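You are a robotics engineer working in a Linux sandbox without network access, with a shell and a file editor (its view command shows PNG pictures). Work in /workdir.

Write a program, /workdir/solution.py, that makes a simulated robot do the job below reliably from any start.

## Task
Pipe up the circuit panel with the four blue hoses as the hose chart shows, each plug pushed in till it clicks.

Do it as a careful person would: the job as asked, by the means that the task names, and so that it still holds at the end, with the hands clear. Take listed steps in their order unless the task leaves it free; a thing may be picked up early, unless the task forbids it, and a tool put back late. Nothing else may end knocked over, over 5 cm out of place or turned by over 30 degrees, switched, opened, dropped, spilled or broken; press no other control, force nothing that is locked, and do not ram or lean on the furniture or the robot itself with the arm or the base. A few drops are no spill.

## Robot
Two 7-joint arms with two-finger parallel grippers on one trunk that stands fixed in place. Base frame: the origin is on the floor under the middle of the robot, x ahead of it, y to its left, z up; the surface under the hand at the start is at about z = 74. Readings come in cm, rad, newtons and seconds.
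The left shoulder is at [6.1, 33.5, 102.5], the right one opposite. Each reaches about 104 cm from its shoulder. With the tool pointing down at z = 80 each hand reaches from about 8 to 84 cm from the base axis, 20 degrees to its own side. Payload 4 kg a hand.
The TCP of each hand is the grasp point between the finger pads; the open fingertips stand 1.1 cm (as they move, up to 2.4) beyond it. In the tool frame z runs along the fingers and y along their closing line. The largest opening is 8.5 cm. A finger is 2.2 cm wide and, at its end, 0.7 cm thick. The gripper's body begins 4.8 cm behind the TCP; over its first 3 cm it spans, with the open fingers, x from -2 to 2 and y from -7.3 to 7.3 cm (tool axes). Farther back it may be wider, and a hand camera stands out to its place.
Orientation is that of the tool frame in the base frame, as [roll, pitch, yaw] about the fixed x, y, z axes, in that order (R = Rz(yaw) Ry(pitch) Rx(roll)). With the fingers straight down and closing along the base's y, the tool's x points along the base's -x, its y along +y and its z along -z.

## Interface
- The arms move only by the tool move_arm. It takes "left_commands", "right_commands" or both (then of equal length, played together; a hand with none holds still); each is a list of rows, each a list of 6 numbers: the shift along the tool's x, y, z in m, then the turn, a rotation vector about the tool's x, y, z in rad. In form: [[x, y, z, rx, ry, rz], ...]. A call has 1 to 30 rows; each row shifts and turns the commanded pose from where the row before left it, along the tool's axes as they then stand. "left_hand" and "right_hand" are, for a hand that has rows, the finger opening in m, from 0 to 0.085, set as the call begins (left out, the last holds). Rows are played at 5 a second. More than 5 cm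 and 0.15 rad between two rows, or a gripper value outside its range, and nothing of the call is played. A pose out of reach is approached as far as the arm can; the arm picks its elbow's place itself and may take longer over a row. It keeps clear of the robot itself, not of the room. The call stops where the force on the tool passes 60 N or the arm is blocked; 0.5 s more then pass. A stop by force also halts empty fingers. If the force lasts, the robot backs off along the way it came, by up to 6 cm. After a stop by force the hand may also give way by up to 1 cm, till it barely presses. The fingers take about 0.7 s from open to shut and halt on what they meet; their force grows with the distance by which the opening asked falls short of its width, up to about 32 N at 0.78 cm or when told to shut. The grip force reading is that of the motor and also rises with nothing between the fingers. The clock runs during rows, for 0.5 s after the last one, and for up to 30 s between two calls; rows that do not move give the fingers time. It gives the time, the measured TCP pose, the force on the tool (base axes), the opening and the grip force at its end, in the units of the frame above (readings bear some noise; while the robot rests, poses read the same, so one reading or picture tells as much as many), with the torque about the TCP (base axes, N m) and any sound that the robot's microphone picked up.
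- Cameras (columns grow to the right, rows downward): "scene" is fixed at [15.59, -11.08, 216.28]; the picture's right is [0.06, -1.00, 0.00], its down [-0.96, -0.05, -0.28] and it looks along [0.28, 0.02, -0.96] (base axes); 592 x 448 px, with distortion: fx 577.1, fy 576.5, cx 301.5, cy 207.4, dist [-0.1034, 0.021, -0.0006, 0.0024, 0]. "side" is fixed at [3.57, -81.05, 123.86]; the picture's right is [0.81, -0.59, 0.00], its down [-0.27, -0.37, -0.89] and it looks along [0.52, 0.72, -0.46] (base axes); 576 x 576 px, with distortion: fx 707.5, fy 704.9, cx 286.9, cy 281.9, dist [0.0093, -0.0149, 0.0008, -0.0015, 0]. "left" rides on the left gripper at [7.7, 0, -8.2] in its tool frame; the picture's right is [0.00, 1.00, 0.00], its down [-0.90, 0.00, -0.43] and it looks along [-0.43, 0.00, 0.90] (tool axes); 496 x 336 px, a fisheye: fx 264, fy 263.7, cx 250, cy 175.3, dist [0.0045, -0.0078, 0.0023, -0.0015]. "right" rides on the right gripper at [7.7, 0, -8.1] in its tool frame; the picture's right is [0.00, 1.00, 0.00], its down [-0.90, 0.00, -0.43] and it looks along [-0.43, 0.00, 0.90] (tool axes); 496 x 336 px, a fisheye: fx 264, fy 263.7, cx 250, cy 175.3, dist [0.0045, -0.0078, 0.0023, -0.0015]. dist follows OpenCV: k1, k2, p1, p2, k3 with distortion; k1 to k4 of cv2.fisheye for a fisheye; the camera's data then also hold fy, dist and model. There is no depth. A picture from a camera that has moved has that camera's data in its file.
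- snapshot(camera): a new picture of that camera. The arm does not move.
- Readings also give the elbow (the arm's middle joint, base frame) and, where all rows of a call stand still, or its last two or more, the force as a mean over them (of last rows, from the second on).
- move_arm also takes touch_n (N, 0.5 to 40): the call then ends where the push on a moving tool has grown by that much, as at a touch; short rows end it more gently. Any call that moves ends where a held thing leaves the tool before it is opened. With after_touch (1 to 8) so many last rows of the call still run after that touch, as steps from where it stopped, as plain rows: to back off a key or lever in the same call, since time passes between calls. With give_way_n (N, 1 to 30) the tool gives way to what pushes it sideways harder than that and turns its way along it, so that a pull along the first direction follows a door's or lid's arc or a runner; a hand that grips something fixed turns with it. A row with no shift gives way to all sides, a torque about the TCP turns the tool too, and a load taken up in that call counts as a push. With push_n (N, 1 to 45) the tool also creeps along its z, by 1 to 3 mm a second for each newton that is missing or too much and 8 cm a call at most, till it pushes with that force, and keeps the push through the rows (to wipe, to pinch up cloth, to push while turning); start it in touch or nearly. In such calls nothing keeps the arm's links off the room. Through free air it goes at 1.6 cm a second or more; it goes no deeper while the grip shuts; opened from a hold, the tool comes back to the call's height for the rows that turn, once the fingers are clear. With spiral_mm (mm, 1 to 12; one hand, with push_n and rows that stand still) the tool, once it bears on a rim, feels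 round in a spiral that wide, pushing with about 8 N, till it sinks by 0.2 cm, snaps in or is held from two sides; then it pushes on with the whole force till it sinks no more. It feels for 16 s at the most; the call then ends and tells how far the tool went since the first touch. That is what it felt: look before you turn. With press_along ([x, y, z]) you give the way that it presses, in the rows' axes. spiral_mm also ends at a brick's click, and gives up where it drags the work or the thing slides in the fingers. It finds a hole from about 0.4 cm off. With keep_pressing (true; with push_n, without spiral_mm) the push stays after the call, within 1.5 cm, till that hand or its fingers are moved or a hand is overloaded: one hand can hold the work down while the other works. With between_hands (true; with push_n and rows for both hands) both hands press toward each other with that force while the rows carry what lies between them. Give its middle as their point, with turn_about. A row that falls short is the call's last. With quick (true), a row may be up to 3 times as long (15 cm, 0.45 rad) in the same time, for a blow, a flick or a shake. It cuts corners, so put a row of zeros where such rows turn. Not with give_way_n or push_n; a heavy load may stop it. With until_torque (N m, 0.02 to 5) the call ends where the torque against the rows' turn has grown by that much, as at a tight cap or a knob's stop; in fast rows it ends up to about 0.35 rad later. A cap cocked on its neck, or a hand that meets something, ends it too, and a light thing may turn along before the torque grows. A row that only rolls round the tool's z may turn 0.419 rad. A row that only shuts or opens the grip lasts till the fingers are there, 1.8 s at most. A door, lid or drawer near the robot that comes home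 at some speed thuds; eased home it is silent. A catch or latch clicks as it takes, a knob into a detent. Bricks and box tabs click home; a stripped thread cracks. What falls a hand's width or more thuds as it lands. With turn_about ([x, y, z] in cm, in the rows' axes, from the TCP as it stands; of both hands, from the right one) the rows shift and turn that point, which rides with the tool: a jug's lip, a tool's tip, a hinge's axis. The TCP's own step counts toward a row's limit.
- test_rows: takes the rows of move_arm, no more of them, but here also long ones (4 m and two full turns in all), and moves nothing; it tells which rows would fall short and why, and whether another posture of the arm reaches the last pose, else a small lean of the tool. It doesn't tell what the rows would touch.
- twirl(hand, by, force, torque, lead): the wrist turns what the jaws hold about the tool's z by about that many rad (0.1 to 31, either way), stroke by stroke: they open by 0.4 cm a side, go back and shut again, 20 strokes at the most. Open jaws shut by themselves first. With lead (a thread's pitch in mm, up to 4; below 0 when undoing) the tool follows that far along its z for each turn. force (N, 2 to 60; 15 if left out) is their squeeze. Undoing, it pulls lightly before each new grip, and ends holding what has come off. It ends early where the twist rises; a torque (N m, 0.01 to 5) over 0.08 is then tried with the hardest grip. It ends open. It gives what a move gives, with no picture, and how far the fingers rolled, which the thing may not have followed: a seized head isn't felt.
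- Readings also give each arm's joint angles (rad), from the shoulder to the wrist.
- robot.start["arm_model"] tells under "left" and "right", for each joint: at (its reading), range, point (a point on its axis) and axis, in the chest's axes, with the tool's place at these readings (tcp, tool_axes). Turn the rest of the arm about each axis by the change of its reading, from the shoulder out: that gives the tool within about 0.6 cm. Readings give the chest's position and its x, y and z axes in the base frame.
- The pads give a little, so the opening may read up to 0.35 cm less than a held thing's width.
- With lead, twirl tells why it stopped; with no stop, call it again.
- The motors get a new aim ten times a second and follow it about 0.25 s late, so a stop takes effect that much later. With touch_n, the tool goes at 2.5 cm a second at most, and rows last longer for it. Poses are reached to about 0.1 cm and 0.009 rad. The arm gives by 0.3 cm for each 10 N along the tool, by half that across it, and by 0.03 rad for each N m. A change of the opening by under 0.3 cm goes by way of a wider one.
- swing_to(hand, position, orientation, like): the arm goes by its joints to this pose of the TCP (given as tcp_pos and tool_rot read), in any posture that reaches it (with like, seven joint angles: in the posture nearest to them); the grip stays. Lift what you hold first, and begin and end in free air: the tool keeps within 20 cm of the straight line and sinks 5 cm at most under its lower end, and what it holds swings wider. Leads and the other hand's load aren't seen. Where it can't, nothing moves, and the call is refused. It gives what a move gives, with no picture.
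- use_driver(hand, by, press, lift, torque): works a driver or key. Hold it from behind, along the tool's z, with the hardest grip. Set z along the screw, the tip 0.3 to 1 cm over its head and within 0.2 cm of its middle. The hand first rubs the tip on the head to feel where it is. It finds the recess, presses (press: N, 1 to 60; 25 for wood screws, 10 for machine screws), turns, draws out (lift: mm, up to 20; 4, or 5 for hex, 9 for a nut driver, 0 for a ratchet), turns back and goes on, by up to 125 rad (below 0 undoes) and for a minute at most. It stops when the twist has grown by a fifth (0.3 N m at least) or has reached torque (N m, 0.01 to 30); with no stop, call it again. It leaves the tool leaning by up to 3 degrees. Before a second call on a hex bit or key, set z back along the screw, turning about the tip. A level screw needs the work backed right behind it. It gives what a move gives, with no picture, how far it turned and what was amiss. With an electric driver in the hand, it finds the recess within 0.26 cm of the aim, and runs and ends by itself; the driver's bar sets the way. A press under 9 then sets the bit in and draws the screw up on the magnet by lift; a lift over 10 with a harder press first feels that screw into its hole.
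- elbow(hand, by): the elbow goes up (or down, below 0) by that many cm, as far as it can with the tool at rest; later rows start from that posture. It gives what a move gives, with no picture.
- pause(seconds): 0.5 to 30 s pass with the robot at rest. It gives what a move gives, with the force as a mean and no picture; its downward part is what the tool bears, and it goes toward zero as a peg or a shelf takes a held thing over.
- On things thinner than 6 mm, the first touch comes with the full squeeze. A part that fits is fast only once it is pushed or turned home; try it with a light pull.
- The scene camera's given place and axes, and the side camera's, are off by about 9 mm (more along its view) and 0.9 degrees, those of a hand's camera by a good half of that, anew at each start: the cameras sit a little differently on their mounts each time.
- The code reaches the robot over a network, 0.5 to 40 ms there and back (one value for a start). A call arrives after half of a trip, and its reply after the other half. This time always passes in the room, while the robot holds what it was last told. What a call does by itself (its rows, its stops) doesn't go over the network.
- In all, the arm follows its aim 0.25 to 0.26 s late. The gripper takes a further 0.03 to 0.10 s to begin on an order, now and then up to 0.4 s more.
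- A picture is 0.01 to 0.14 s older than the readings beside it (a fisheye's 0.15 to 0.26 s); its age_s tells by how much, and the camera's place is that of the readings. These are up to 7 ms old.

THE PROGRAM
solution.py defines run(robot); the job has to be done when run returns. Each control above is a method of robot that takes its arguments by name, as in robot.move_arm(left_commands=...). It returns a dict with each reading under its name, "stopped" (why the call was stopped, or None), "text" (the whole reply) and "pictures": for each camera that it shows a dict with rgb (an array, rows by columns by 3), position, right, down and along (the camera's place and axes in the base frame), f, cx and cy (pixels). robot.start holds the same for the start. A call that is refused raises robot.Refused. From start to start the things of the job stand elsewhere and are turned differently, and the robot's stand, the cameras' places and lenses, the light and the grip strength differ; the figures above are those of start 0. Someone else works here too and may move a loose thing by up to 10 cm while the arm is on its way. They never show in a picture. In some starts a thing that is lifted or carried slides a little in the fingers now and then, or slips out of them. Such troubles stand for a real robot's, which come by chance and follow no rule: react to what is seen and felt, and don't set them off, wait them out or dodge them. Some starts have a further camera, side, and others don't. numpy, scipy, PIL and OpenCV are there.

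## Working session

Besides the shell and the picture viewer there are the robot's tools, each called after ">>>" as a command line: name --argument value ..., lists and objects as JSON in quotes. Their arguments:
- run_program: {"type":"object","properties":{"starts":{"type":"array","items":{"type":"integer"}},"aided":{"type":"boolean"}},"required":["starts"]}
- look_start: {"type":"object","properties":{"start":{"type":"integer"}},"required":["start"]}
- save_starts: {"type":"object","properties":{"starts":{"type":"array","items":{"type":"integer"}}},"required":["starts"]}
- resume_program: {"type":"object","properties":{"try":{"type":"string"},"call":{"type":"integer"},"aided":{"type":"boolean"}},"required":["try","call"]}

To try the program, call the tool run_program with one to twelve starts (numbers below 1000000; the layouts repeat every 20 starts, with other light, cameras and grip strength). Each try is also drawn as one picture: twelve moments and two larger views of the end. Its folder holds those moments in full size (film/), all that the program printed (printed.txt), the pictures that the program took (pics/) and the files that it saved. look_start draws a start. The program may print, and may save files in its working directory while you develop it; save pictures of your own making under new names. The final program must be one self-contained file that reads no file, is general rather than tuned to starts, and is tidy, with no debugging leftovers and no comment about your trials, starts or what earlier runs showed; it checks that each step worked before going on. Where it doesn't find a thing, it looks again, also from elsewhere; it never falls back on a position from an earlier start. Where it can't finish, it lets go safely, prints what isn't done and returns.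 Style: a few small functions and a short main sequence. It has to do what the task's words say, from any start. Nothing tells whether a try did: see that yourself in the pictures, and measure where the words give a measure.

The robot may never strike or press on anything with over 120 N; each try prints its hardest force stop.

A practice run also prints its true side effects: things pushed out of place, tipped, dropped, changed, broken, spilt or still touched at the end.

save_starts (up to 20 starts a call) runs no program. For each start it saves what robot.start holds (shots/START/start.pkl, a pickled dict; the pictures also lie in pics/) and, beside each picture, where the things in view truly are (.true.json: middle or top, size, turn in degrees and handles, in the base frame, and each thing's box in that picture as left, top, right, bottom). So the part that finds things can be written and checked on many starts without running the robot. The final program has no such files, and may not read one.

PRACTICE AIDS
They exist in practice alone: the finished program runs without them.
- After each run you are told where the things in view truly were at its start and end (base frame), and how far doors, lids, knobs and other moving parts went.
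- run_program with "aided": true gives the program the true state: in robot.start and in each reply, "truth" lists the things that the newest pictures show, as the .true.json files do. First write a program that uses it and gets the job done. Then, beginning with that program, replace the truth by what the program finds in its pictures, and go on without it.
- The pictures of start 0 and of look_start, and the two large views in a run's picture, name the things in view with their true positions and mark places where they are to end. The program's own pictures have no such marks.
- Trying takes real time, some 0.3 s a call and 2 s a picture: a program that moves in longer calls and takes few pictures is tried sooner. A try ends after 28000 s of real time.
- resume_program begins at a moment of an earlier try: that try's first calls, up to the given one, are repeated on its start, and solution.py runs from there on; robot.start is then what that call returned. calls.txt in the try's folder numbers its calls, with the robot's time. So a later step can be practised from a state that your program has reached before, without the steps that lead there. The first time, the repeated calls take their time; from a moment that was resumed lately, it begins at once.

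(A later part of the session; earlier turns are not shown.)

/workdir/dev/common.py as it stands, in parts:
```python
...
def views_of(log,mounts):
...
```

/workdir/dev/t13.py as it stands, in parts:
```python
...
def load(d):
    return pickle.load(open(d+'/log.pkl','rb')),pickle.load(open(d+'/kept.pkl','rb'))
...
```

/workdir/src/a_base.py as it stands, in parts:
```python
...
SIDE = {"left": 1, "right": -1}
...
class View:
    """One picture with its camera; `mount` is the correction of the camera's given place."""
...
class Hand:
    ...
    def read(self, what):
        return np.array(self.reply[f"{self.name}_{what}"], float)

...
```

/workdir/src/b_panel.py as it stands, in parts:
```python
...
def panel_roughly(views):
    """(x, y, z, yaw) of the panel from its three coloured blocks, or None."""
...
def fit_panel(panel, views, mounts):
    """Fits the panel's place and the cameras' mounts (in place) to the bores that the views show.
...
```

```bash
cd /workdir && cat src/c_chart.py src/d_hoses.py src/e_plan.py; cat dev/hook.py dev/build.py dev/sum.sh dev/tr.sh
```

```text
# ---------------------------------------------------------------- the chart
# It leans back on its stand and shows the panel a little smaller. Its place is (x, y, yaw) of its lower edge.

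CHART_LEAN, CHART_SCALE, CHART_ORIGIN = np.radians(29), 0.885, np.array([12.0, 1.0])


def on_chart(chart, points):
    """Where the chart (or each of many charts) shows these points of the panel."""
    up, left = np.moveaxis(points * CHART_SCALE + CHART_ORIGIN, -1, 0)
    x, y, yaw = (c.reshape(c.shape + (1,) * up.ndim) for c in np.moveaxis(chart, -1, 0))
    back, cos, sin = up * np.sin(CHART_LEAN), np.cos(np.radians(yaw)), np.sin(np.radians(yaw))
    return np.stack(np.broadcast_arrays(x + back * cos - left * sin, y + back * sin + left * cos,
                                        TABLE_Z + up * np.cos(CHART_LEAN)), -1)


def find_chart(view, panel):
    """The chart's place from the three coloured blocks drawn on it, or None."""
    red, blue = chroma(cv2.GaussianBlur(view.rgb, (0, 0), 0.8))
    square = np.array([(1, 0.6), (1, -0.6), (-1, 0.6), (-1, -0.6), (0.6, 1), (-0.6, 1), (0.6, -1), (-0.6, -1)])
    charts = grid(panel[0] + np.arange(13, 50, 1.5), np.arange(-45, 45, 1.5), np.arange(-40, 41, 5)).reshape(-1, 3)
    for gap, step in ((1.1, 0.4), (0.6, 0.1), (0.4, 0)):
        score = 1
        for part, colour in (("air", red), ("valve", blue - red), ("throttle", -blue)):
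            middle, half = np.reshape(PARTS[part][:4], (2, 2))
            inside, outside = (view.sample(colour, on_chart(charts, middle + square * (half + d))) for d in (-gap, gap))
            score = score * np.maximum(np.sort(inside - outside)[:, :7].mean(1), 0)
        chart = charts[score.argmax()]
        charts = chart + grid(*[np.arange(-5, 6) * step] * 3).reshape(-1, 3) * [1, 1, 3]
    return chart if score.max() > 0.02 else None


def charted_pairs(view, chart):
    """The four pairs of ports that the chart joins by straight or bowed blue lines; none if they are not plain."""
    red, blue = chroma(view.rgb)
    lines = cv2.dilate(cv2.morphologyEx(blue - red, cv2.MORPH_TOPHAT, np.ones((9, 9))), np.ones((3, 3)))
    t, bows = np.linspace(0, 1, 40)[:, None], np.arange(-8, 8.1, 0.25)[:, None, None]
    strength = {}
    for pair in itertools.combinations(PORTS, 2):
        a, b = (np.array(PORTS[name][:2], float) for name in pair)
        paths = a + t * (b - a) + 4 * t * (1 - t) * bows * unit(b - a)[::-1] * [1, -1]
        between = np.minimum(t, 1 - t)[:, 0] * np.linalg.norm(b - a) > 1.1
        strength[pair] = np.percentile(view.sample(lines, on_chart(chart, paths[:, between])), 6, axis=1).max()
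    best = sorted(strength, key=strength.get, reverse=True)
    distinct = strength[best[3]] > max(0.15, 2.5 * strength[best[4]])
    return best[:4] if distinct and len(set(sum(best[:4], ()))) == 8 else []


# ---------------------------------------------------------------- plugs and hoses
# A plug's place is (x, y, z, yaw, pitch): the middle of its black body and the way its tip points.

PLUG_RADIUS, PLUG_TIP, PLUG_TAIL, SEATED = 0.65, 2.3, 1.65, 1.3
HOSE_LENGTH, HALF_STEPS = 44.7, 30


def tip_way(plug):
    yaw, pitch = np.radians(np.moveaxis(plug[..., 3:], -1, 0))
    return np.stack([np.cos(yaw) * np.cos(pitch), np.sin(yaw) * np.cos(pitch), np.sin(pitch)], -1)


def plug_likeness(views, plugs):
    """How well each of these places fits a black barrel with a hose behind it; about 1 for a true plug."""
    middle, axis = plugs[:, None, :3], tip_way(plugs)[:, None]
    length, across = grid([-1.0, -0.35, 0.35, 1.0], [-1, 1]).reshape(-1, 2, 1).transpose(1, 0, 2)
    end, beside = grid([-1, 1], [-0.45, 0.45]).reshape(-1, 2, 1).transpose(1, 0, 2)
    total, weight = 0, 0
    for view in views:
        sight = middle - view.place()[0]
        normal = np.cross(axis, unit(sight))
        sine = np.maximum(np.linalg.norm(normal, axis=-1, keepdims=True), 0.3)
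        cosine = (axis * unit(sight)).sum(-1, keepdims=True)
        normal, bulge = unit(normal), 0.47 * np.where(end > 0, np.abs(cosine), -cosine)
        outline = [np.concatenate([length * axis + across * (PLUG_RADIUS + gap) * normal,
                                   end * (1.3 + (bulge + gap) / sine) * axis + beside * normal], 1) for gap in (-0.22, 0.22)]
        inside, outside, line = (view.sample(view.maps, middle + points) for points in
                                 (*outline, np.array([[-2.0], [-2.6], [-3.2], [2.0]]) * axis))
        edge = inside[..., 0] - outside[..., 0]
        score = 0.6 * (edge + 0.4 * inside[..., 1])[:, :8].mean(1) + 0.4 * edge[:, 8:].mean(1) + line[..., 1] @ [0.15, 0.1, 0.05, -0.1]
        seen = outside[..., 2].min(1) * 900 / (sight[:, 0] ** 2).sum(1).clip(400)
        total, weight = total + seen * score, weight + seen
    return total / (weight + 0.1)


def fit_plug(views, panel, plug, spread):
    """The best place near a guess, and its likeness; a plug that can lie flat is taken to do so."""
    fits = []
    for flat in (True, False):
        best, random = np.array(plug, float), np.random.default_rng(0)
        for shrink in 0.7 ** np.arange(8):
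            trials = best + random.normal(size=(200, 5)) * shrink * [spread, spread, spread, 15, 15]
            lowest = ground(panel, trials[:, :3]) + PLUG_RADIUS
            trials[:, 2], trials[:, 4] = (lowest, 0) if flat else (np.maximum(trials[:, 2], lowest), trials[:, 4])
            best = trials[np.argsort(-plug_likeness(views, trials))[:15]].mean(0)
        fits.append((best, plug_likeness(views, best[None])[0]))
    return fits[0] if fits[0][1] > fits[1][1] - 0.06 else fits[1]


def find_plugs(views, panel):
    """The places of the plugs that the views show on the table and the panel."""
    space = grid(panel[0] + np.arange(-22, 36, 0.5), np.arange(-70, 70, 0.5), panel[2] + np.arange(0.65, 9, 0.6))
    black, _, clear = np.moveaxis([view.sample(cv2.blur(view.maps, (3, 3)), space) for view in views], -1, 0)
    dark = np.where(clear.sum(0) > 1.9, (black + 1 - clear).min(0), 0) * (space[..., 2] > ground(panel, space) + 0.4)
    dark = cv2.blur(dark.astype(np.float32), (2, 2), anchor=(0, 0)) * 0.3 + dark * 0.7
    seeds = space[dark > 0.6]
    ways = grid(np.arange(0, 360, 20), [-50, -25, 0, 25]).reshape(-1, 2)
    trials = np.concatenate([np.repeat(seeds, len(ways), 0), np.tile(ways, (len(seeds), 1))], 1)
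    likeness = plug_likeness(views, trials) if len(trials) else np.zeros(1)
    fits = []
    while likeness.max() > 0.45:
        seed = trials[likeness.argmax()]
        fits.append(fit_plug(views, panel, seed, 0.4))
        likeness[np.linalg.norm((trials[:, :3] - seed[:3]) * [1, 1, 0.3], axis=1) < 1.3] = 0
    plugs, known = [], [part_points(panel, name).mean(0) + 0.6 * UP for name in ("coil", "knob")]
    for plug, score in sorted(fits, key=lambda fit: -fit[1]):
        offsets = np.array(known) - plug[:3]
        in_line = any(np.linalg.norm(np.cross(offsets, unit(plug[:3] - view.place()[0])), axis=1).min() < 1.4 for view in views)
        if score > (0.85 if in_line else 0.6) and np.linalg.norm(offsets, axis=1).min() > 1.2:
            plugs.append(plug)
            known.append(plug[:3])
    return plugs


def follow_hose(evidence, panel, plug, steps=HALF_STEPS):
    """Many trial paths from a plug to the middle of its hose or farther, with their scores and last directions."""
    bends = grid(np.radians([-38, -26, -15, -6, 0, 6, 15, 26, 38]), np.radians([-35, -14, 0, 14, 35])).reshape(-1, 2)
    ways, scores = -tip_way(plug)[None], np.zeros(1)
    paths = (plug[:3] + PLUG_TAIL * ways)[:, None]
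    for _ in range(steps):
        across = unit(np.cross(ways, UP) + [1e-6, 0, 0])[:, None]
        trials = unit(ways[:, None] + np.tan(bends[:, :1]) * across + np.tan(bends[:, 1:]) * np.cross(across, ways[:, None]))
        points = paths[:, -1:] + HOSE_LENGTH / 2 / HALF_STEPS * trials
        height = points[..., 2] - ground(panel, points, -0.2) - 0.2
        hose, weight = np.moveaxis(sum(view.sample(image, points) for view, image in evidence), -1, 0)
        gain = (hose + 0.12) / (weight + 0.3)
        gain -= 0.7 * (bends ** 2).sum(1) + 0.012 * height.clip(0, 8) + 2 * (-height - 0.1).clip(0)
        points, trials, totals = points.reshape(-1, 3), trials.reshape(-1, 3), (scores[:, None] + gain).ravel()
        keep = best_of_each(np.c_[points, trials] * 2, totals, 1)[:2500]
        retraced = np.linalg.norm((paths[keep // len(bends), :-3] - points[keep, None]) * [1, 1, 0.25], axis=2) < 0.65
        totals[keep] -= 0.5 * retraced.any(1)
        keep = keep[best_of_each(points[keep] / 2, totals[keep], 25)[:500]]
        paths, ways, scores = np.concatenate([paths[keep // len(bends)], points[keep, None]], 1), trials[keep], totals[keep]
    return paths, scores, ways


def best_of_each(cells, scores, count):
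    """The indices of the few best scores in each cell of a unit grid, the best first."""
    keys = np.rint(cells).astype(np.int64) @ 1000 ** np.arange(cells.shape[1], dtype=np.int64)
    order = np.lexsort((-scores, keys))
    order = order[np.arange(len(order)) - np.searchsorted(keys[order], keys[order]) < count]
    return order[np.argsort(-scores[order])]


def join_halves(one, other):
    """The rating (near 0.8 for a true hose) and the course of the best hose made of two halves."""
    gaps = np.linalg.norm(one[0][:, None, -1] - other[0][:, -1], axis=2)
    ratings = one[1][:, None] + other[1] - 3 * gaps.clip(0.3, 8) - 3 * (1 + one[2] @ other[2].T)
    j = ratings.argmax(1)
    shared = np.linalg.norm(one[0][:, :-2, None] - other[0][j, None, :-2], axis=3).min(2) < 0.5
    ratings = ratings.max(1) - 0.4 * shared.sum(1)
    i = ratings.argmax()
    return ratings[i] / (2 * HALF_STEPS), np.concatenate([one[0][i], other[0][j[i], -2::-1]])


def hose_evidence(view, panel):
    """How much each pixel speaks for a hose, and its weight; the fingers and the blue valve have none."""
    image, weight = cv2.GaussianBlur(view.maps[..., 1], (0, 0), 0.8), view.clear.copy()
    view.paint(weight, part_points(panel, "valve"), 0)
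    return np.dstack([weight * image / np.maximum(cv2.dilate(image, np.ones((5, 5))), 0.3), weight])


def pair_off(evidence, panel, plugs, anchors, expected):
    """Which plugs share a hose: for the index of each plug, the index of the other one and the course to it.

    `anchors` are seated plugs, counted after the loose ones; their other ends are likely near the `expected` place."""
    halves = [follow_hose(evidence, panel, end) for end in plugs + anchors]
    gains, courses = {}, {}
    for i, j in itertools.combinations(range(len(halves)), 2):
        if i < len(plugs):
            rating, courses[i, j] = join_halves(halves[i], halves[j])
            nearness = np.exp(-np.sum((plugs[i][:2] - expected) ** 2) / 100)
            gains[i, j] = rating - 0.55 + 0.15 * nearness * (j >= len(plugs))
    trace("ratings", {k: round(float(v), 2) for k, v in gains.items() if v > -0.15})  #D
    partners = {}
    for i, j in best_matching(gains, list(range(len(halves))))[1]:
        partners[i], partners[j] = (j, courses[i, j]), (i, courses[i, j][::-1])
    return partners


def whole_course(evidence, panel, plug):
    """The likeliest course of a hose of which only one plug is known."""
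    paths, scores, _ = follow_hose(evidence, panel, plug, 2 * HALF_STEPS)
    return paths[scores.argmax()]


def best_matching(gains, ends):
    """The total gain and the pairs of the best way to pair ends off."""
    if len(ends) < 2:
        return 0, []
    options = [best_matching(gains, ends[1:])]
    for other in ends[1:]:
        if gains.get((ends[0], other), 0) > 0:
            gain, pairs = best_matching(gains, [end for end in ends[1:] if end != other])
            options.append((gain + gains[ends[0], other], pairs + [(ends[0], other)]))
    return max(options, key=lambda option: option[0])


# ---------------------------------------------------------------- planning
# A plug is taken with the fingers slanted over its hose, so that it stands upright when they slant the other way.

BODY_BOXES = np.array([[(-2, -7, -9), (2, 7, -5)], [(-3.8, -4.3, -14), (3.8, 4.3, -7.5)], [(-4.7, -4.7, -36), (4.7, 4.7, -14)],
                       [(0, -5, -19), (9, 5, -14.5)], [(6.5, -1.6, -11.6), (10.3, 1.6, -7.6)], [(-6, -1.6, -12), (-3.8, 1.6, -9)]])
OPENING, CELL = 2.4, 0.25
CARRY_Z, HANGING_Z, TOUCHDOWN_Z = TABLE_Z + 19, TABLE_Z + 52, TABLE_Z + 40
FINGERTIPS = np.concatenate([box_points(box, 0.4) for width in (1.3, OPENING) for box in finger_boxes(width)[[0, 4]]])
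HAND_FINE, HAND_COARSE = (np.concatenate([box_points(box, spacing) for box in (*finger_boxes(OPENING)[[1, 2, 3, 5, 6, 7]], *BODY_BOXES)])
                          for spacing in (1.0, 3.0))


class Obstacles:
    """Height maps of what the hand must not touch, of a berth around that, and of the hoses; also the places already tried."""

    def __init__(self, panel, chart, plugs, courses, tried):
        self.panel, self.tried = panel, tried
        cells = grid(np.arange(0, 120, CELL), np.arange(-90, 90, CELL), [0])[:, :, 0]
        back, left, _ = np.moveaxis((cells - [*chart[:2], 0]) @ turn("z", chart[2]), -1, 0)
        stand = (np.abs(left) < 22) * (back < 21) * np.clip((back + 1) / np.tan(CHART_LEAN), 0, 28)
        hard = np.maximum(ground(panel, cells), panel[2] + np.maximum(stand, 17 * (cells[..., 0] < 16))).astype(np.float32)
        self.hoses = np.zeros_like(hard)
        for plug in plugs:
            self.raise_to(hard, plug[:3] + np.linspace(-PLUG_TAIL, 1.3, 12)[:, None] * tip_way(plug), PLUG_RADIUS)
        for course in courses:
            self.raise_to(self.hoses, np.linspace(course[:-1], course[1:], 4).reshape(-1, 3), 0.3)
        self.hard, self.berth = cv2.dilate(hard, np.ones((3, 3))), cv2.dilate(hard, np.ones((13, 13))) + 1

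    @staticmethod
    def raise_to(heights, points, radius):
        for x, y, z in points[np.argsort(points[:, 2])]:
            spot = np.zeros((9, 9), np.float32)
            cv2.circle(spot, (4, 4), round(radius / CELL - 0.2), z + radius, -1)
            window = heights[max(round(x / CELL) - 4, 0):, max(round((y + 90) / CELL) - 4, 0):][:9, :9]
            np.maximum(window, spot[:len(window), :window.shape[1]], out=window)

    @staticmethod
    def depth(heights, points):
        """How far each point lies under a height map."""
        i, j = (np.clip(np.rint((points[..., k] + 90 * k) / CELL).astype(int), 0, heights.shape[k] - 1) for k in (0, 1))
        return heights[i, j] - points[..., 2]

    @staticmethod
    def hand_points(grip, plug):
        """Points of the fingertips and of the rest of a hand that holds a plug; the tips may come up to a port under it."""
        p, R = grip.pose(plug)
        tips = p + FINGERTIPS @ R.T
        return tips[(np.abs(tips - plug[:3])[:, :2].max(1) > 1.2) | (plug[4] != -90)], p + HAND_FINE @ R.T

    def fits(self, grip, plug):
        return max(self.depth(self.hard, points).max() for points in self.hand_points(grip, plug)) < 0.2

    def cost(self, grip, plug):
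        """What speaks against the hand holding a plug at this place."""
        tips, body = self.hand_points(grip, plug)
        if self.depth(self.hard, tips).max() > 0 or self.depth(self.hard, body).max() > -0.2:
            return np.inf
        tries = sum(np.linalg.norm((plug - place)[:2]) < 1.2 and abs(wrapped(plug[3] - place[3])) < 25 for place in self.tried)
        return (0.6 * np.clip(self.depth(self.berth, body).max(), 0, 2) + 0.4 * np.clip(self.depth(self.hoses, body).max() + 0.5, 0, 4)
                + (3 if plug[4] == -90 else 8) * np.clip(4 * self.depth(self.hoses, tips).max(), 0, 1) + grip.dislike + 1.5 * tries)

    def clear(self, p, R):
        """Whether the hand keeps a good way off in all of these poses."""
        points = p[..., None, :] + np.concatenate([HAND_COARSE, FINGERTIPS[::40]]) @ np.swapaxes(R, -1, -2)
        return self.depth(self.berth, points).max() < 0


class Grip:
    """How a plug sits in the fingers: their slant against it, its middle in tool axes, and whether the camera faces its hose."""

    def __init__(self, slant, middle, flipped=True, dislike=0.0):
        self.slant, self.middle, self.dislike = slant, np.array(middle), dislike
        self.flip = turn("z", 180 * flipped)
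        self.tip_way = -self.axes(180, 0)[0]

    def axes(self, yaw, pitch):
        return tool_axes(yaw - 180, self.slant + pitch) @ self.flip

    def pose(self, plug):
        """The tool's pose with the plug at this place; standing upright, its yaw points to the hand."""
        R = self.axes(*plug[3:])
        return plug[:3] - R @ self.middle, R

    def place(self, p, R):
        """The plug's place with the tool in this pose."""
        return np.r_[p + R @ self.middle, bearing(R @ self.flip[:, 1]) + 90, np.degrees(np.arcsin(0.999 * R[2] @ self.tip_way))]


SLANTED = [Grip(38, (0.22, 0, 2.35)), Grip(30, (0.08, 0, 2.31), dislike=0.4), Grip(22, (-0.02, 0, 2.22), dislike=1.0)]
UPRIGHT = [Grip(0, (0, 0, 1.95), flipped) for flipped in (True, False)]

# A move begins in `posture`, takes `plug` unless it is held already, and follows `path` to over `goal`, if there is one.
Move = collections.namedtuple("Move", "cost hand grip plug path goal posture", defaults=[None] * 6)


def backed(pose, back, up):
    p, R = pose
    return p - back * R[:, 2] + up * UP, R


def approach_path(grip, plug):
    """A pose high over a plug, one from which the camera checks it, and the one that takes it."""
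    take = grip.pose(plug)
    return [(take[0] + 22 * UP, grip.axes(plug[3], min(0, 15 - grip.slant))), backed(take, 5, 5), take]


def leaving_path(pose, back):
    return [backed(pose, back, 1), backed(pose, 1.5 * back, 12), backed(pose, 1.5 * back, 18)]


def carry_path(grip, start, goal, anchor):
    """Poses that lift a plug and bring it over its goal, turning it so that its hose to an anchor does not wrap round it."""
    change, (before, after) = goal - start, (bearing(place[:2] - anchor[:2]) for place in (start, goal))
    change[3] = wrapped(goal[3] - after) + wrapped(after - before) - wrapped(start[3] - before)
    places = start + np.linspace(0, 1, 6)[:, None] * change
    places[:, 2] = np.r_[max(min(start[2] + 8, CARRY_Z), start[2]), np.linspace(max(start[2], CARRY_Z), CARRY_Z, 5)]
    return [grip.pose(place) for place in places]


def lifting_path(grip, plug, over):
    """Poses that lift a plug until its hose hangs free over a place."""
    return [grip.pose(plug + [0, 0, 8, 0, 0]), grip.pose(np.r_[over[:2], HANGING_Z, plug[3], -60])]


def laying_path(grip, spot, goal, twist):
    """Poses that set the lower end of a hanging hose down beyond a spot and draw it to over a goal, turning by `twist`."""
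    yaw = goal[3] - twist
    top = spot[:2] + 3 * heading(spot[3]) + 6 * heading(yaw)
    drawing = np.linspace(np.r_[top, TOUCHDOWN_Z, yaw, -60], np.r_[goal[:2], CARRY_Z - 3, goal[3:]], 4)
    return [grip.pose(place) for place in (np.r_[top, HANGING_Z, yaw, -60], *drawing)]


def poses_of(move):
    """All poses of a move, and those of them that lie in free air."""
    before = [] if move.plug is None else approach_path(move.grip, move.plug)
    goal = None if move.goal is None else move.grip.pose(move.goal)
    after = [] if goal is None else [goal, *leaving_path(goal, 6 * (move.goal[4] == -90))]
    return before + move.path + after, before[:2] + move.path


def path_costs(hand, poses, swing):
    """The postures in which a path can be begun, and for each how hard the arm finds it to follow."""
    now = hand.read("joint angles")
    q = postures = hand.chain.postures(*poses[0], now) if swing else now[None]
    if not len(postures):
        return []
    costs = hand.chain.swing_cost(now, postures)
    for p, R in zip(*between(poses if swing else [hand.pose(), *poses], 6, 0.25)):
        for _ in range(2):
            q, error = hand.chain.step(q, p, R)
        costs = np.maximum(costs, np.where(error < 0.05, hand.chain.strain(q), np.inf))
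    return zip(postures, costs + 0.05 * np.abs(postures - now).max(1))


def best_moves(obstacles, moves, count=5, swing=True):
    """The best few moves that an arm can make, each with the posture to begin in."""
    ticket, found = itertools.count(), []
    queue = sorted((move.cost, next(ticket), move) for move in moves)
    while queue and queue[0][0] < np.inf and len(found) < count:
        move = heapq.heappop(queue)[2]
        poses, free = poses_of(move)
        if move.posture is not None:
            found.append(move)
        elif obstacles.clear(*between(free, 4, 0.25)):
            for posture, cost in path_costs(move.hand, poses, swing):
                heapq.heappush(queue, (move.cost + cost, next(ticket), move._replace(cost=move.cost + cost, posture=posture)))
    return found


def best_of(plans):
    return sorted(itertools.chain(*plans), key=lambda move: move.cost)[:6]


def seat(panel, port, yaw=0):
    """The place of a plug that is home in a port."""
    return np.r_[on_panel(panel, PORTS[port]) + SEATED * UP, yaw, -90]


def seats_and_costs(obstacles, grip, port, hose_way):
    """A port's seat turned every way that the hand fits; it should lean away from the side on which the hose is to lie."""
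    goals = [seat(obstacles.panel, port, yaw) for yaw in range(0, 360, 15)]
    costs = [obstacles.cost(grip, goal) + 1 + heading(goal[3]) @ hose_way for goal in goals]
    return [(goal, cost) for goal, cost in zip(goals, costs) if cost < np.inf]


def free_spots(obstacles, anchor, reaches, scatter):
    """Places on the table, best first, where a plug is easy to take even if it ends up a little off; its hose leads to an anchor."""
    offsets = np.array([(0, 0, 0, 0, 0), (1, 0, 0, 0, 0), (0, 1, 0, 0, 0), (0, 0, 0, 6, 0)]) * scatter
    spots = []
    for way, reach, skew in grid(np.arange(0, 360, 8), reaches, [0] if scatter > 3 else [0, -40, 40]).reshape(-1, 3):
        spot = np.r_[anchor[:2] + reach * heading(way), obstacles.panel[2] + PLUG_RADIUS, way + skew, 0]
        x, y, _ = (spot[:3] - obstacles.panel[:3]) @ turn("z", obstacles.panel[3])
        if 2.5 * scatter - 17 < x < 15 and abs(y) < 52 - 2 * scatter and obstacles.cost(UPRIGHT[0], spot) < np.inf:
            costs = [min(5, *(obstacles.cost(grip, place) for grip in SLANTED[:2])) for place in spot + np.r_[offsets, -offsets]]
            spots.append((np.mean(costs) + 0.05 * abs(reach - np.mean(reaches)) + 0.01 * abs(skew), spot))
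    chosen = []
    for cost, spot in sorted(spots, key=lambda spot: spot[0]):
        if all(np.linalg.norm((spot - other) * [1, 1, 0, 0.1, 0]) > 4.5 for _, other in chosen):
            chosen.append((cost, spot))
    return chosen


def handles(panel, plug, course):
    """Places to pick a loose end up by, on the plug and along its hose, each with its distance from the plug."""
    if plug is not None:
        yield plug, 0
    for k in range(2, 26, 2):
        way = unit(course[k - 1] - course[k + 1])
        if abs(way[2]) < 0.7:
            height = max(course[k, 2] - 0.6, ground(panel, course[k], 1.0) + 0.55)
            yield np.r_[course[k, :2], height, bearing(way), 0], PLUG_TAIL + k * HOSE_LENGTH / 2 / HALF_STEPS


# ---- dev hook
import pickle as _pk, time as _tm, traceback as _tb
_LOG=[]; _T0=_tm.time(); _NOW=[0]
def trace(*a,keep=None):
    with open('trace.txt','a') as f: print(f'#{len(_LOG)-1} t={_NOW[0]:.0f} r={_tm.time()-_T0:.0f}',*[np.round(x,2) if isinstance(x,(float,np.floating)) else x for x in a],file=f)
    if keep is not None: _KEPT.append((len(_LOG)-1,a[0],keep))
_KEPT=[]
class _Rec:
    def __init__(s, robot):
        s._r=robot; s.start=robot.start; s.Refused=robot.Refused; _LOG.append(('start',{},robot.start))
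    def __getattr__(s,name):
        f=getattr(s._r,name)
        def call(**k):
            try: r=f(**k)
            except s.Refused as e:
                _LOG.append((name,k,{'refused':str(e)})); trace(name,'REFUSED',str(e)[:200]); raise
            _LOG.append((name,k,r)); _NOW[0]=r.get('time_s',_NOW[0])
            extra=[l for l in r['text'].splitlines() if l.startswith(('heard','the '))]
            if (r.get('stopped') or extra) and 'spiral_mm' not in k: trace('   >',name,(r.get('stopped') or '')[:160],extra)
            return r
        return call
_run=run
def run(robot):
    np.set_printoptions(precision=2,suppress=True,linewidth=200)
    try: _run(_Rec(robot))
    except Exception:
        trace(_tb.format_exc()); raise
    finally:
        print('sim',round(_NOW[0]),'real',round(_tm.time()-_T0),'cpu',round(_tm.process_time()))
        _pk.dump(_LOG,open('log.pkl','wb')); _pk.dump(_KEPT,open('kept.pkl','wb'))
import sys,glob,re
src=''.join(open(f).read() for f in sorted(glob.glob('/workdir/src/*.py')))
if sys.argv[1:]==['final']:
    src=''.join(l for l in src.splitlines(True) if not l.rstrip().endswith('#D'))
else:
    for f in sys.argv[1:]: src+=open(f).read()
    src+=open('/workdir/dev/hook.py').read()
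open('/workdir/solution.py','w').write(src); compile(src,'solution.py','exec'); print(len(src.splitlines()),'lines')
#!/bin/bash
# sum.sh glob : unusual events of runs
for d in /workdir/runs/$1; do echo "== $(basename $d) $(grep -c ' survey ' $d/trace.txt) surveys"; grep -E "TROUBLE|REFUSED|not accepted|lay out|put back|leant|pop|thud|Traceback|blocked|passed|out of reach|pushed.*\[\]" $d/trace.txt | sed -E 's/ t=[0-9]+ r=[0-9]+//; s/stopped in row [0-9]+ \([a-z ]+\)://; s/; the commanded.*//; s/\.0*([] ])/\1/g; s/ +/ /g' | cut -c1-${W:-130}; done
#!/bin/bash
# tr.sh run [from-call] [to-call]
awk -v a=${2:-0} -v b=${3:-99999} '{n=substr($1,2)+0; if (n>=a && n<=b) print}' /workdir/runs/$1/trace.txt | grep -v -E " (ratings|laying|down|check|hover|panel|chart) " | sed -E 's/ t=[0-9]+ r=[0-9]+//; s/stopped in row [0-9]+ \([a-z ]+\)://; s/; the commanded.*//; s/\.0([],])/\1/g; s/, /,/g; s/ +/ /g' | cut -c1-${W:-200}
```

```bash
cd /workdir; grep -h panel runs/011_start*/trace.txt | cut -c1-170; ls runs | tail -30
```

```text
#11 t=25 r=35 panel [42.12  3.21 74.02 -0.12] [41] [-0.01  0.51 -0.19 -0.    0.    0.  ]
#22 t=53 r=70 panel [42.06  3.23 74.   -0.48] [41 41] [ 0.33  0.16 -1.89  0.   -0.    0.01]
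#11 t=33 r=42 panel [37.07  8.23 74.02 -0.24] [42] [-0.26 -0.28  0.18 -0.01 -0.01  0.01]
#22 t=67 r=80 panel [37.11  8.25 74.07 -0.08] [42 42] [-0.11 -0.73  0.45 -0.   -0.01  0.01]
#11 t=34 r=40 panel [42.1  13.24 74.   -0.03] [42] [-0.04 -0.12  0.17  0.01  0.    0.  ]
#22 t=67 r=78 panel [42.04 13.27 73.99 -0.34] [42 41] [-0.08 -0.52 -0.14 -0.01  0.    0.  ]
#11 t=26 r=36 panel [37.28 10.19 73.12  4.14] [11] [-0.15  1.66  0.48  0.01 -0.   -0.07]
#22 t=58 r=75 panel [37.15  8.26 74.01  0.21] [83] [-0.08 -0.58 -0.08  0.    0.01 -0.  ]
#33 t=91 r=118 panel [37.13  8.23 73.95  0.01] [83 40] [-0.02  0.51  0.66 -0.01 -0.01 -0.  ]
#11 t=28 r=36 panel [37.1  -6.81 73.97  0.32] [37] [-0.28 -0.   -0.74 -0.01 -0.   -0.01]
#22 t=54 r=70 panel [37.13 -6.82 73.98  0.4 ] [37 43] [ 0.05 -0.67  0.22 -0.   -0.   -0.  ]
#11 t=32 r=39 panel [37.12 13.17 73.99  0.2 ] [41] [-0.44  0.46 -0.36 -0.01 -0.   -0.  ]
#22 t=63 r=78 panel [37.1  13.15 74.    0.  ] [41 40] [ 0.72  0.11 -0.84  0.01 -0.   -0.  ]
#11 t=24 r=35 panel [42.    3.11 73.99  0.06] [42] [-0.28  0.17  0.37  0.   -0.01  0.  ]
#22 t=51 r=71 panel [42.05  3.14 74.05  0.27] [42 40] [ 0.06  0.12  0.25 -0.   -0.   -0.  ]
#11 t=36 r=43 panel [42.08 13.2  74.   -0.04] [42] [ 0.08  0.38 -0.25 -0.   -0.01  0.01]
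#23 t=68 r=83 panel [42.11 13.16 73.99  0.11] [42 40] [-0.55  0.   -0.97 -0.01  0.    0.  ]
#11 t=26 r=34 panel [37.13 -1.77 74.02 -0.09] [44] [-0.   -0.4  -0.61 -0.   -0.01 -0.  ]
#22 t=51 r=66 panel [37.12 -1.81 73.95 -0.08] [44 43] [ 0.13 -0.63  0.53  0.01  0.    0.  ]
#11 t=31 r=38 panel [37.99 16.39 73.74 -2.06] [1] [ 0.  0.  0. -0.  0.  0.]
#22 t=62 r=76 panel [37.11 18.14 73.97 -0.19] [20] [ 0.13 -0.26  0.13 -0.01 -0.01  0.  ]
#33 t=92 r=117 panel [36.87 18.17 74.41  0.11] [25 12] [ 0.4   0.54 -2.49 -0.01 -0.01 -0.  ]
#43 t=131 r=159 panel [36.93 18.14 74.26  0.08] [25 20] [-0.44  0.38 -1.99 -0.01  0.02  0.01]
007_start1
007_start16
007_start19
007_start9
008_start9
009_start0
009_start1
009_start16
009_start19
009_start9
010_start22
010_start23
010_start24
010_start25
010_start26
010_start32
010_start34
010_start35
010_start38
010_start39
011_start27
011_start28
011_start29
011_start30
011_start31
011_start33
011_start37
011_start52
011_start54
011_start59
```

```bash
cd /workdir && cat dev/common.py dev/replay.py dev/t35.py; du -sh runs; df -h . | tail -1
```

```text
import pickle,time,sys,glob,os
sys.path.insert(0,'/workdir/dev'); from mont import mont
for _f in sorted(glob.glob('/workdir/src/*.py')): exec(compile(open(_f).read(),_f,'exec'))
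np.set_printoptions(precision=2,suppress=True,linewidth=190)
def views_of(log,mounts):
    V=[];last=log[0][2]; Rp=[]
    for n,k,r in log:
        if 'left_tcp_pos' in r: last=r
        if n=='snapshot':
            c=k['camera']; v=View(r['pictures'][c],mounts.get(c))
            if c in SIDE:
                p,R=np.array(last[c+'_tcp_pos']),Rotation.from_euler('xyz',last[c+'_tool_rot']).as_matrix()
                for box in finger_boxes(last[c+'_width']): v.paint(v.clear,p+box_points(box,1.0)@R.T,0)
            v.cam=c; v.reply=last; v.truth=r.get('truth'); V.append(v); Rp.append(r)
    return V,Rp
def survey(s):
    cal=pickle.load(open('/workdir/v/cal5.pkl','rb'))
    log=pickle.load(open(f'/workdir/runs/005_start{s}/log.pkl','rb'))
    V,Rp=views_of(log,cal[s][1])
    return log,V,Rp,cal[s][0]
def show(im): cv2.imwrite('/workdir/v/m.png',im)
def trace(*a,keep=None): print(*a)
exec(open('/workdir/dev/common.py').read())
class Fake:
    Refused=ValueError
def state(run,call,at=None):
    """job as after the survey that ended at or before `call`; hands as at call `at`"""
    global LOG
    LOG=log=pickle.load(open(f'/workdir/runs/{run}/log.pkl','rb')); kept=pickle.load(open(f'/workdir/runs/{run}/kept.pkl','rb'))
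    i,k=[(i,k) for i,t,k in kept if t=='survey' and i<=call][-1]
    r=Fake(); r.start=log[0][2]; job=Job(r); job.panel=k['panel']; job.chart=k['chart']; job.pairs=k['pairs']; job.seated=set(k['seated']); job.focus=k['focus']; job.tried=list(k.get('tried',[]))
    V,_=views_of(log[:i+1],k['mounts']); job.views=V[-3:]
    last=[x[2] for x in log[:(at or i)+1] if 'left_tcp_pos' in x[2]][-1]
    for h in job.hands: h.reply=last; h.mount[:]=k['mounts'][h.name]
    job.ends=[LooseEnd(*e) for e in k['ends']]; job.loops=k['loops']
    return job
def rel(job,p): return None if p is None else (p-[*job.panel[:3],0,0][:len(p)]).round(1)
def trace(*a,keep=None):
    if '-v' in sys.argv: print(*a)
exec(open('/workdir/dev/replay.py').read())
for d in sorted(glob.glob('runs/009*')+glob.glob('runs/010*')):
    log=pickle.load(open(d+'/log.pkl','rb')); M={'left':np.zeros(6),'right':np.zeros(6)}
    kept=pickle.load(open(d+'/kept.pkl','rb')); S=[i for i,t,k in kept if t=='survey']
    if not S: continue
    panel=panel_roughly([View(log[0][2]['pictures'][n]) for n in ('scene',*SIDE)])
    V,_=views_of(log[:24],M); V=V[:8]
    panel,b1=fit_panel(panel,V[:4],[M['left']]); 
    panel,b=fit_panel(panel,V,[M['left'],M['right']]); y1=panel[3]
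    for cam in ('right','left'):
        i=next((i for i in S if log[i][1]['camera']==cam),None)
        if i: V+=views_of([log[0]]+log[i-5:i+1],M)[0]
    panel,b=fit_panel(panel,V,[M['left'],M['right']])
    print(d[5:],panel,round(y1,2),b,M['left'][:3],M['right'][:3])
2.6G	runs
/dev/vda        252G  4.1G   78G   5% /
```

```bash
cd /workdir && W=170 dev/sum.sh '011_start2[789]'; dev/sum.sh '011_start31'
```

```text
== 011_start27 15 surveys
#60 lay out right 1.88 [ 8.99 -38.49 0.65 -5.1 0 ] [ 4.41 -38.6 0.65 280 0 ] True
#70 > move_arm ['heard: thud']
#79 lay out right 1.84 [ 8.72 -40.9 0.65 -2.83 0 ] [ 0.8 -38.98 0.65 272 0 ] True
#98 lay out right 2.01 [ 2.02 -39.43 0.93 339.38 -1.01] [ 7.93 -37.73 0.65 288 0 ] True
#126 TROUBLE the plug has turned too far
#127 put back [ 12.17 -38.17 0.65 296 0 ]
#140 lay out right 2.14 [ 12.59 -38.6 1.42 297.64 -30.54] [ 8.85 -40.58 0.65 288 0 ] True
#159 lay out right 3.44 [ 8.36 -40.62 0.65 -6.31 0 ] [ 11.29 -36.37 0.65 296 0 ] True
== 011_start28 39 surveys
#60 lay out right 2.72 [ -1.6 -41.18 0.65 281.08 0 ] [ 0.99 -41.98 0.65 272 0 ] True
#178 TROUBLE no arm gets there
#187 lay out left 9.79 [ 16.68 19.25 1.8 155.16 0 ] [ 11.73 23.93 0.65 128 0 ] False
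#203 TROUBLE no arm gets there
#210 TROUBLE no arm gets there
#217 TROUBLE no arm gets there
#224 TROUBLE no arm gets there
#231 TROUBLE no arm gets there
#238 TROUBLE no arm gets there
#245 TROUBLE no arm gets there
#252 TROUBLE no arm gets there
#259 TROUBLE no arm gets there
#266 TROUBLE no arm gets there
#273 TROUBLE no arm gets there
#280 TROUBLE no arm gets there
#346 lay out left 10.77 [10.45 28.19 0.65 41.15 0 ] [ 7.97 32.13 0.65 136 0 ] True
#365 lay out left 10.84 [ 8.79 30.61 0.65 60.89 0 ] [ 12.02 32.27 0.65 128 0 ] True
#384 lay out left 10.87 [12.4 31.5 0.65 51.94 0 ] [ 3.99 31.42 0.65 144 0 ] True
#403 lay out left 23.59 [ 5.07 18.16 4.07 171.65 0 ] [ 2.01 25.54 0.65 152 0 ] False
#421 lay out left 11.3 [-0.93 30.03 0.65 93.53 0 ] [ 0.14 30.17 0.65 152 0 ] True
#440 lay out left 11.38 [ 0.48 29.69 0.65 92.31 0 ] [ 11.91 29.27 0.65 128 0 ] True
#459 lay out left 11.34 [11.91 28.61 0.65 84.39 0 ] [ 8.29 29.14 0.65 136 0 ] True
#478 lay out left 12.32 [ 8.86 27.65 0.65 86.6 0 ] [ -3.5 28.4 0.65 160 0 ] True
#497 lay out left 12.27 [ -3.28 26.25 0.65 107.01 0 ] [-3.5 28.4 0.65 80 0 ] True
#516 lay out left 14.63 [ -3.91 23.86 0.55 109.89 0 ] [ 11.85 27.64 0.65 128 0 ] False
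#534 lay out left 13.1 [ 9.17 30.77 0.65 92.75 0 ] [ 3.99 31.42 0.65 144 0 ] True
#553 lay out left 13.17 [ 3.91 30.94 0.65 102.23 0 ] [ 7.97 32.13 0.65 136 0 ] True
#572 lay out left 13.16 [ 8.07 31.38 0.65 94.01 0 ] [ 12.02 32.27 0.65 128 0 ] True
#591 lay out left 13.41 [11.57 31.75 0.65 82.58 0 ] [ 0.14 30.17 0.65 152 0 ] True
#608 TROUBLE no arm gets there
== 011_start29 18 surveys
#41 swing_to REFUSED it found no way there; nothing moved
#125 TROUBLE the plug has turned too far
#126 put back [ 8.02 -37.61 0.65 264 0 ]
#191 lay out left 4.9 [ 5.67 28.14 0.59 120.96 0 ] [-0.98 24.02 0.65 80 0 ] False
#209 lay out left 5.41 [-2.45 25.2 1.67 69.39 0 ] [-1.17 24.34 0.65 80 0 ] False
#227 lay out left 8.07 [-2.12 23.27 1.65 85.11 0 ] [-0.98 24.02 0.65 80 0 ] False
#245 lay out left 8.47 [-1.28 26 1.52 79.47 0 ] [-1.17 24.34 0.65 80 0 ] False
#263 lay out left 11.51 [ -1.29 20.59 4.65 110.79 0 ] [-0.98 24.02 0.65 80 0 ] False
#268 TROUBLE the fingers missed
#279 lay out left 12.46 [-1.74 21.98 2.33 99.15 0 ] [-0.98 24.02 0.65 80 0 ] False
#297 lay out left 13.28 [-2.16 26.45 1.69 70.48 0 ] [-1.17 24.34 0.65 80 0 ] False
#315 lay out left 2.01 [ -0.78 28.88 0.93 79.79 -22.59] [ -3.48 28.35 0.65 160 0 ] True
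== 011_start31 24 surveys
#60 lay out right 4.57 [ 1.66 -38.71 0.55 -65.39 0 ] [ 9.3 -31.87 0.65 296 0 ] False
#92 lay out right 5.4 [ 8.79 -27.13 3.26 165.65 0 ] [ -5.08 -33.73 0.65 256 0 ] False
#97 TROUBLE the fingers missed
#108 lay out right 7.33 [ 11.23 -26.98 1.81 -163.7 0 ] [ 9.3 -31.87 0.65 296 0 ] False
#113 TROUBLE the fingers missed
#124 lay out right 5.01 [ 13.63 -26.88 2.36 -162.9 0 ] [ 3.74 -33.68 0.65 280 0 ] False
#129 TROUBLE the fingers missed
#140 lay out right 6.2 [ 15.78 -26.34 3 -165.91 0 ] [ 3.74 -33.68 0.65 280 0 ] False
#145 TROUBLE the fingers missed
#156 lay out right 7.36 [ 10.46 -27.5 2.34 170.86 0 ] [ 9.3 -31.87 0.65 296 0 ] False
#161 TROUBLE the fingers missed
#172 lay out right 8.96 [ 14.45 -26.39 0.55 17.4 0 ] [ 8.49 -30.23 0.65 296 0 ] False
#190 lay out right 2.03 [ 11.51 -35.51 0.65 204.59 0 ] [ 11.49 -36.37 0.65 296 0 ] True
#209 lay out right 2.65 [ 12.45 -36.49 0.65 229.89 0 ] [ 8.13 -37.73 0.65 288 0 ] True
#228 lay out right 5.72 [ 13.13 -33.68 2.31 -39.56 0 ] [ 11.83 -30.41 0.65 304 0 ] False
#246 lay out right 2.26 [ 7.81 -34.13 0.65 212.03 0 ] [ 4.61 -38.6 0.65 280 0 ] True
#265 lay out right 6.35 [ 3.11 -43.41 1.11 10.47 0 ] [ -4.99 -33.38 0.65 256 0 ] False
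```

```bash
cd /workdir && cat > dev/t40.py <<'EOF'
exec(open('/workdir/dev/replay.py').read())
for d in sorted(glob.glob('runs/011*')):
    log=pickle.load(open(d+'/log.pkl','rb'))[:40]; M={'left':np.zeros(6),'right':np.zeros(6)}
    rough=panel_roughly([View(log[0][2]['pictures'][n]) for n in ('scene',*SIDE)])
    V,_=views_of(log,M); V=V[:5]
    t=time.time(); r2=panel_roughly(V); t=time.time()-t
    r3=[panel_roughly([v]) for v in V]
    panel,b1=fit_panel(r2,V,[M['left']])
    print(d[5:],rough[[0,1,3]],r2[[0,1,3]],panel,b1,round(t,1))
EOF
python dev/t40.py
```

```text
011_start27 [41.5  5.   2. ] [42.   3.5  2. ] [42.12  3.21 74.02 -0.12] [41] 0.2
011_start28 [37.5  8.5  2. ] [37.  9.  0.] [37.07  8.23 74.02 -0.24] [42] 0.2
011_start29 [42.5 13.   0. ] [42.5 14.  -2. ] [42.1  13.24 74.   -0.03] [42] 0.2
011_start30 [37. 11.  0.] [37.5  9.   2. ] [37.15  8.27 74.    0.24] [42] 0.2
011_start31 [37.5 -6.5  0. ] [37.5 -6.   2. ] [37.1  -6.81 73.97  0.32] [37] 0.2
011_start33 [37.5 13.5  2. ] [37. 14.  2.] [37.12 13.17 73.99  0.2 ] [41] 0.2
011_start37 [42.  3. -2.] [42.   3.5  2. ] [42.    3.11 73.99  0.06] [42] 0.2
011_start52 [42.  13.5  0. ] [42. 14.  2.] [42.08 13.2  74.   -0.04] [42] 0.2
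011_start54 [38.  -1.5  0. ] [37.5 -1.   2. ] [37.13 -1.77 74.02 -0.09] [44] 0.2
011_start59 [38. 16. -2.] [37.5 14.   0. ] [37.09 13.14 74.05 -0.18] [40] 0.2
```

```bash
cd /workdir && W=220 dev/tr.sh 011_start28 120 365
```

```text
#127 survey right 3 [0,-34,260,0]FRONT [-1,30,196,0]1 [4,36,193,0]1
#129 second right 4.69 300.0 22 [ 0.32 0.2 -0.15 1.87 0.25 1.24 0.82]
#134 width 1.2 1.7
#135 width 1.2 35.5
#138 held -0.08 0.13 0.88 1.2
#141 pushed [ 0.08 -0.1 -0.18] ['heard: snap'] 4.3
#151 survey left 4 [-1,30,195,0]0 [0,25,195,0]0 [3,36,196,0]2 [2,41,195,0]2
#153 lift 1.6 [ 2.26 40.78 0.65 194.96 0. ] 38
#158 width 1.29 3.1
#159 width 1.29 32.8
#162 lay REAR [ 3.5 33.36 0.65 104. 0. ] 7.39 255.0 top 255 [ 0.96 0. 0.76 1.17 0.41 1.92 -1.36]
#166 held 0.18 -0.53 0.73 1.29
#169 pushed [-0.05 -0.27 0.01] ['heard: snap'] 3.9
#178 survey left 5 [-1,30,195,0]0 [0,25,195,0]0 [6,33,115,0]REAR
#178 TROUBLE no arm gets there
#185 survey left 5 [0,25,194,0]0 [-1,30,195,0]0 [6,33,116,0]REAR
#187 lay out left 9.79 [ 16.68 19.25 1.8 155.16 0. ] [ 11.73 23.93 0.65 128. 0. ] False
#191 width 1.26 0.1
#192 width 0.31 38.6
#203 survey left 5 [0,25,192,0]0 [-1,30,191,0]0 [10,28,37,0]REAR
#203 TROUBLE no arm gets there
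#210 survey left 5 [0,25,192,0]0 [-1,30,191,0]0 [10,28,38,0]REAR
#210 TROUBLE no arm gets there
#217 survey left 5 [0,25,192,0]0 [-1,30,191,0]0 [10,28,37,0]REAR
#217 TROUBLE no arm gets there
#224 survey left 5 [0,25,192,0]0 [-1,30,191,0]0 [10,28,37,0]REAR
#224 TROUBLE no arm gets there
#231 survey left 5 [0,25,192,0]0 [-1,30,191,0]0 [11,28,38,0]REAR
#231 TROUBLE no arm gets there
#238 survey left 5 [0,25,191,0]0 [-1,30,191,0]0 [10,28,38,0]REAR
#238 TROUBLE no arm gets there
#245 survey left 5 [-1,30,191,0]0 [0,25,192,0]0 [10,28,36,0]REAR
#245 TROUBLE no arm gets there
#252 survey left 5 [0,25,192,0]0 [-1,30,191,0]0 [10,28,37,0]REAR
#252 TROUBLE no arm gets there
#259 survey left 5 [0,25,192,0]0 [-1,30,191,0]0 [10,28,37,0]REAR
#259 TROUBLE no arm gets there
#266 survey left 5 [-1,30,190,0]0 [0,25,192,0]0 [10,28,37,0]REAR
#266 TROUBLE no arm gets there
#273 survey left 5 [0,25,192,0]0 [-1,30,191,0]0 [10,28,37,0]REAR
#273 TROUBLE no arm gets there
#280 survey left 5 [0,25,192,0]0 [10,28,37,0]REAR [-1,30,191,0]0
#280 TROUBLE no arm gets there
#287 survey left 5 [-1,30,191,0]0 [0,25,191,0]0 [10,28,37,0]REAR
#289 lift 1.6 [ -0.92 29.68 0.65 190.61 0. ] 38
#294 width 1.29 3.3
#295 width 1.29 31.9
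#298 lay AIR [11.7 43.27 0.65 88. 0. ] 2.77 225.0 top 225 [ 0.64 0.04 0.99 1.15 0.13 1.62 -0.41]
#302 held 0.16 -1.01 0.76 1.29
#305 pushed [-0.13 -0.1 -0.13] ['heard: snap'] 5.1
#314 survey left 6 [13,46,92,0]AIR [10,28,41,0]REAR
#316 second left 1.52 60.0 38 [-0.64 0.48 -0.56 1.54 0.55 1.21 1.46]
#321 width 1.19 1.2
#322 width 1.19 35.5
#325 held 0.11 0.92 0.7 1.19
#328 pushed [ 0.05 0.08 -0.32] ['heard: snap'] 4.2
#337 survey left 7 ?[10,29]REAR
#344 survey left 7 [10,28,41,0]REAR
#346 lay out left 10.77 [10.45 28.19 0.65 41.15 0. ] [ 7.97 32.13 0.65 136. 0. ] True
#351 width 1.32 2.6
#352 width 1.32 25.5
#363 survey left 7 [9,31,61,0]REAR
#365 lay out left 10.84 [ 8.79 30.61 0.65 60.89 0. ] [ 12.02 32.27 0.65 128. 0. ] True
```

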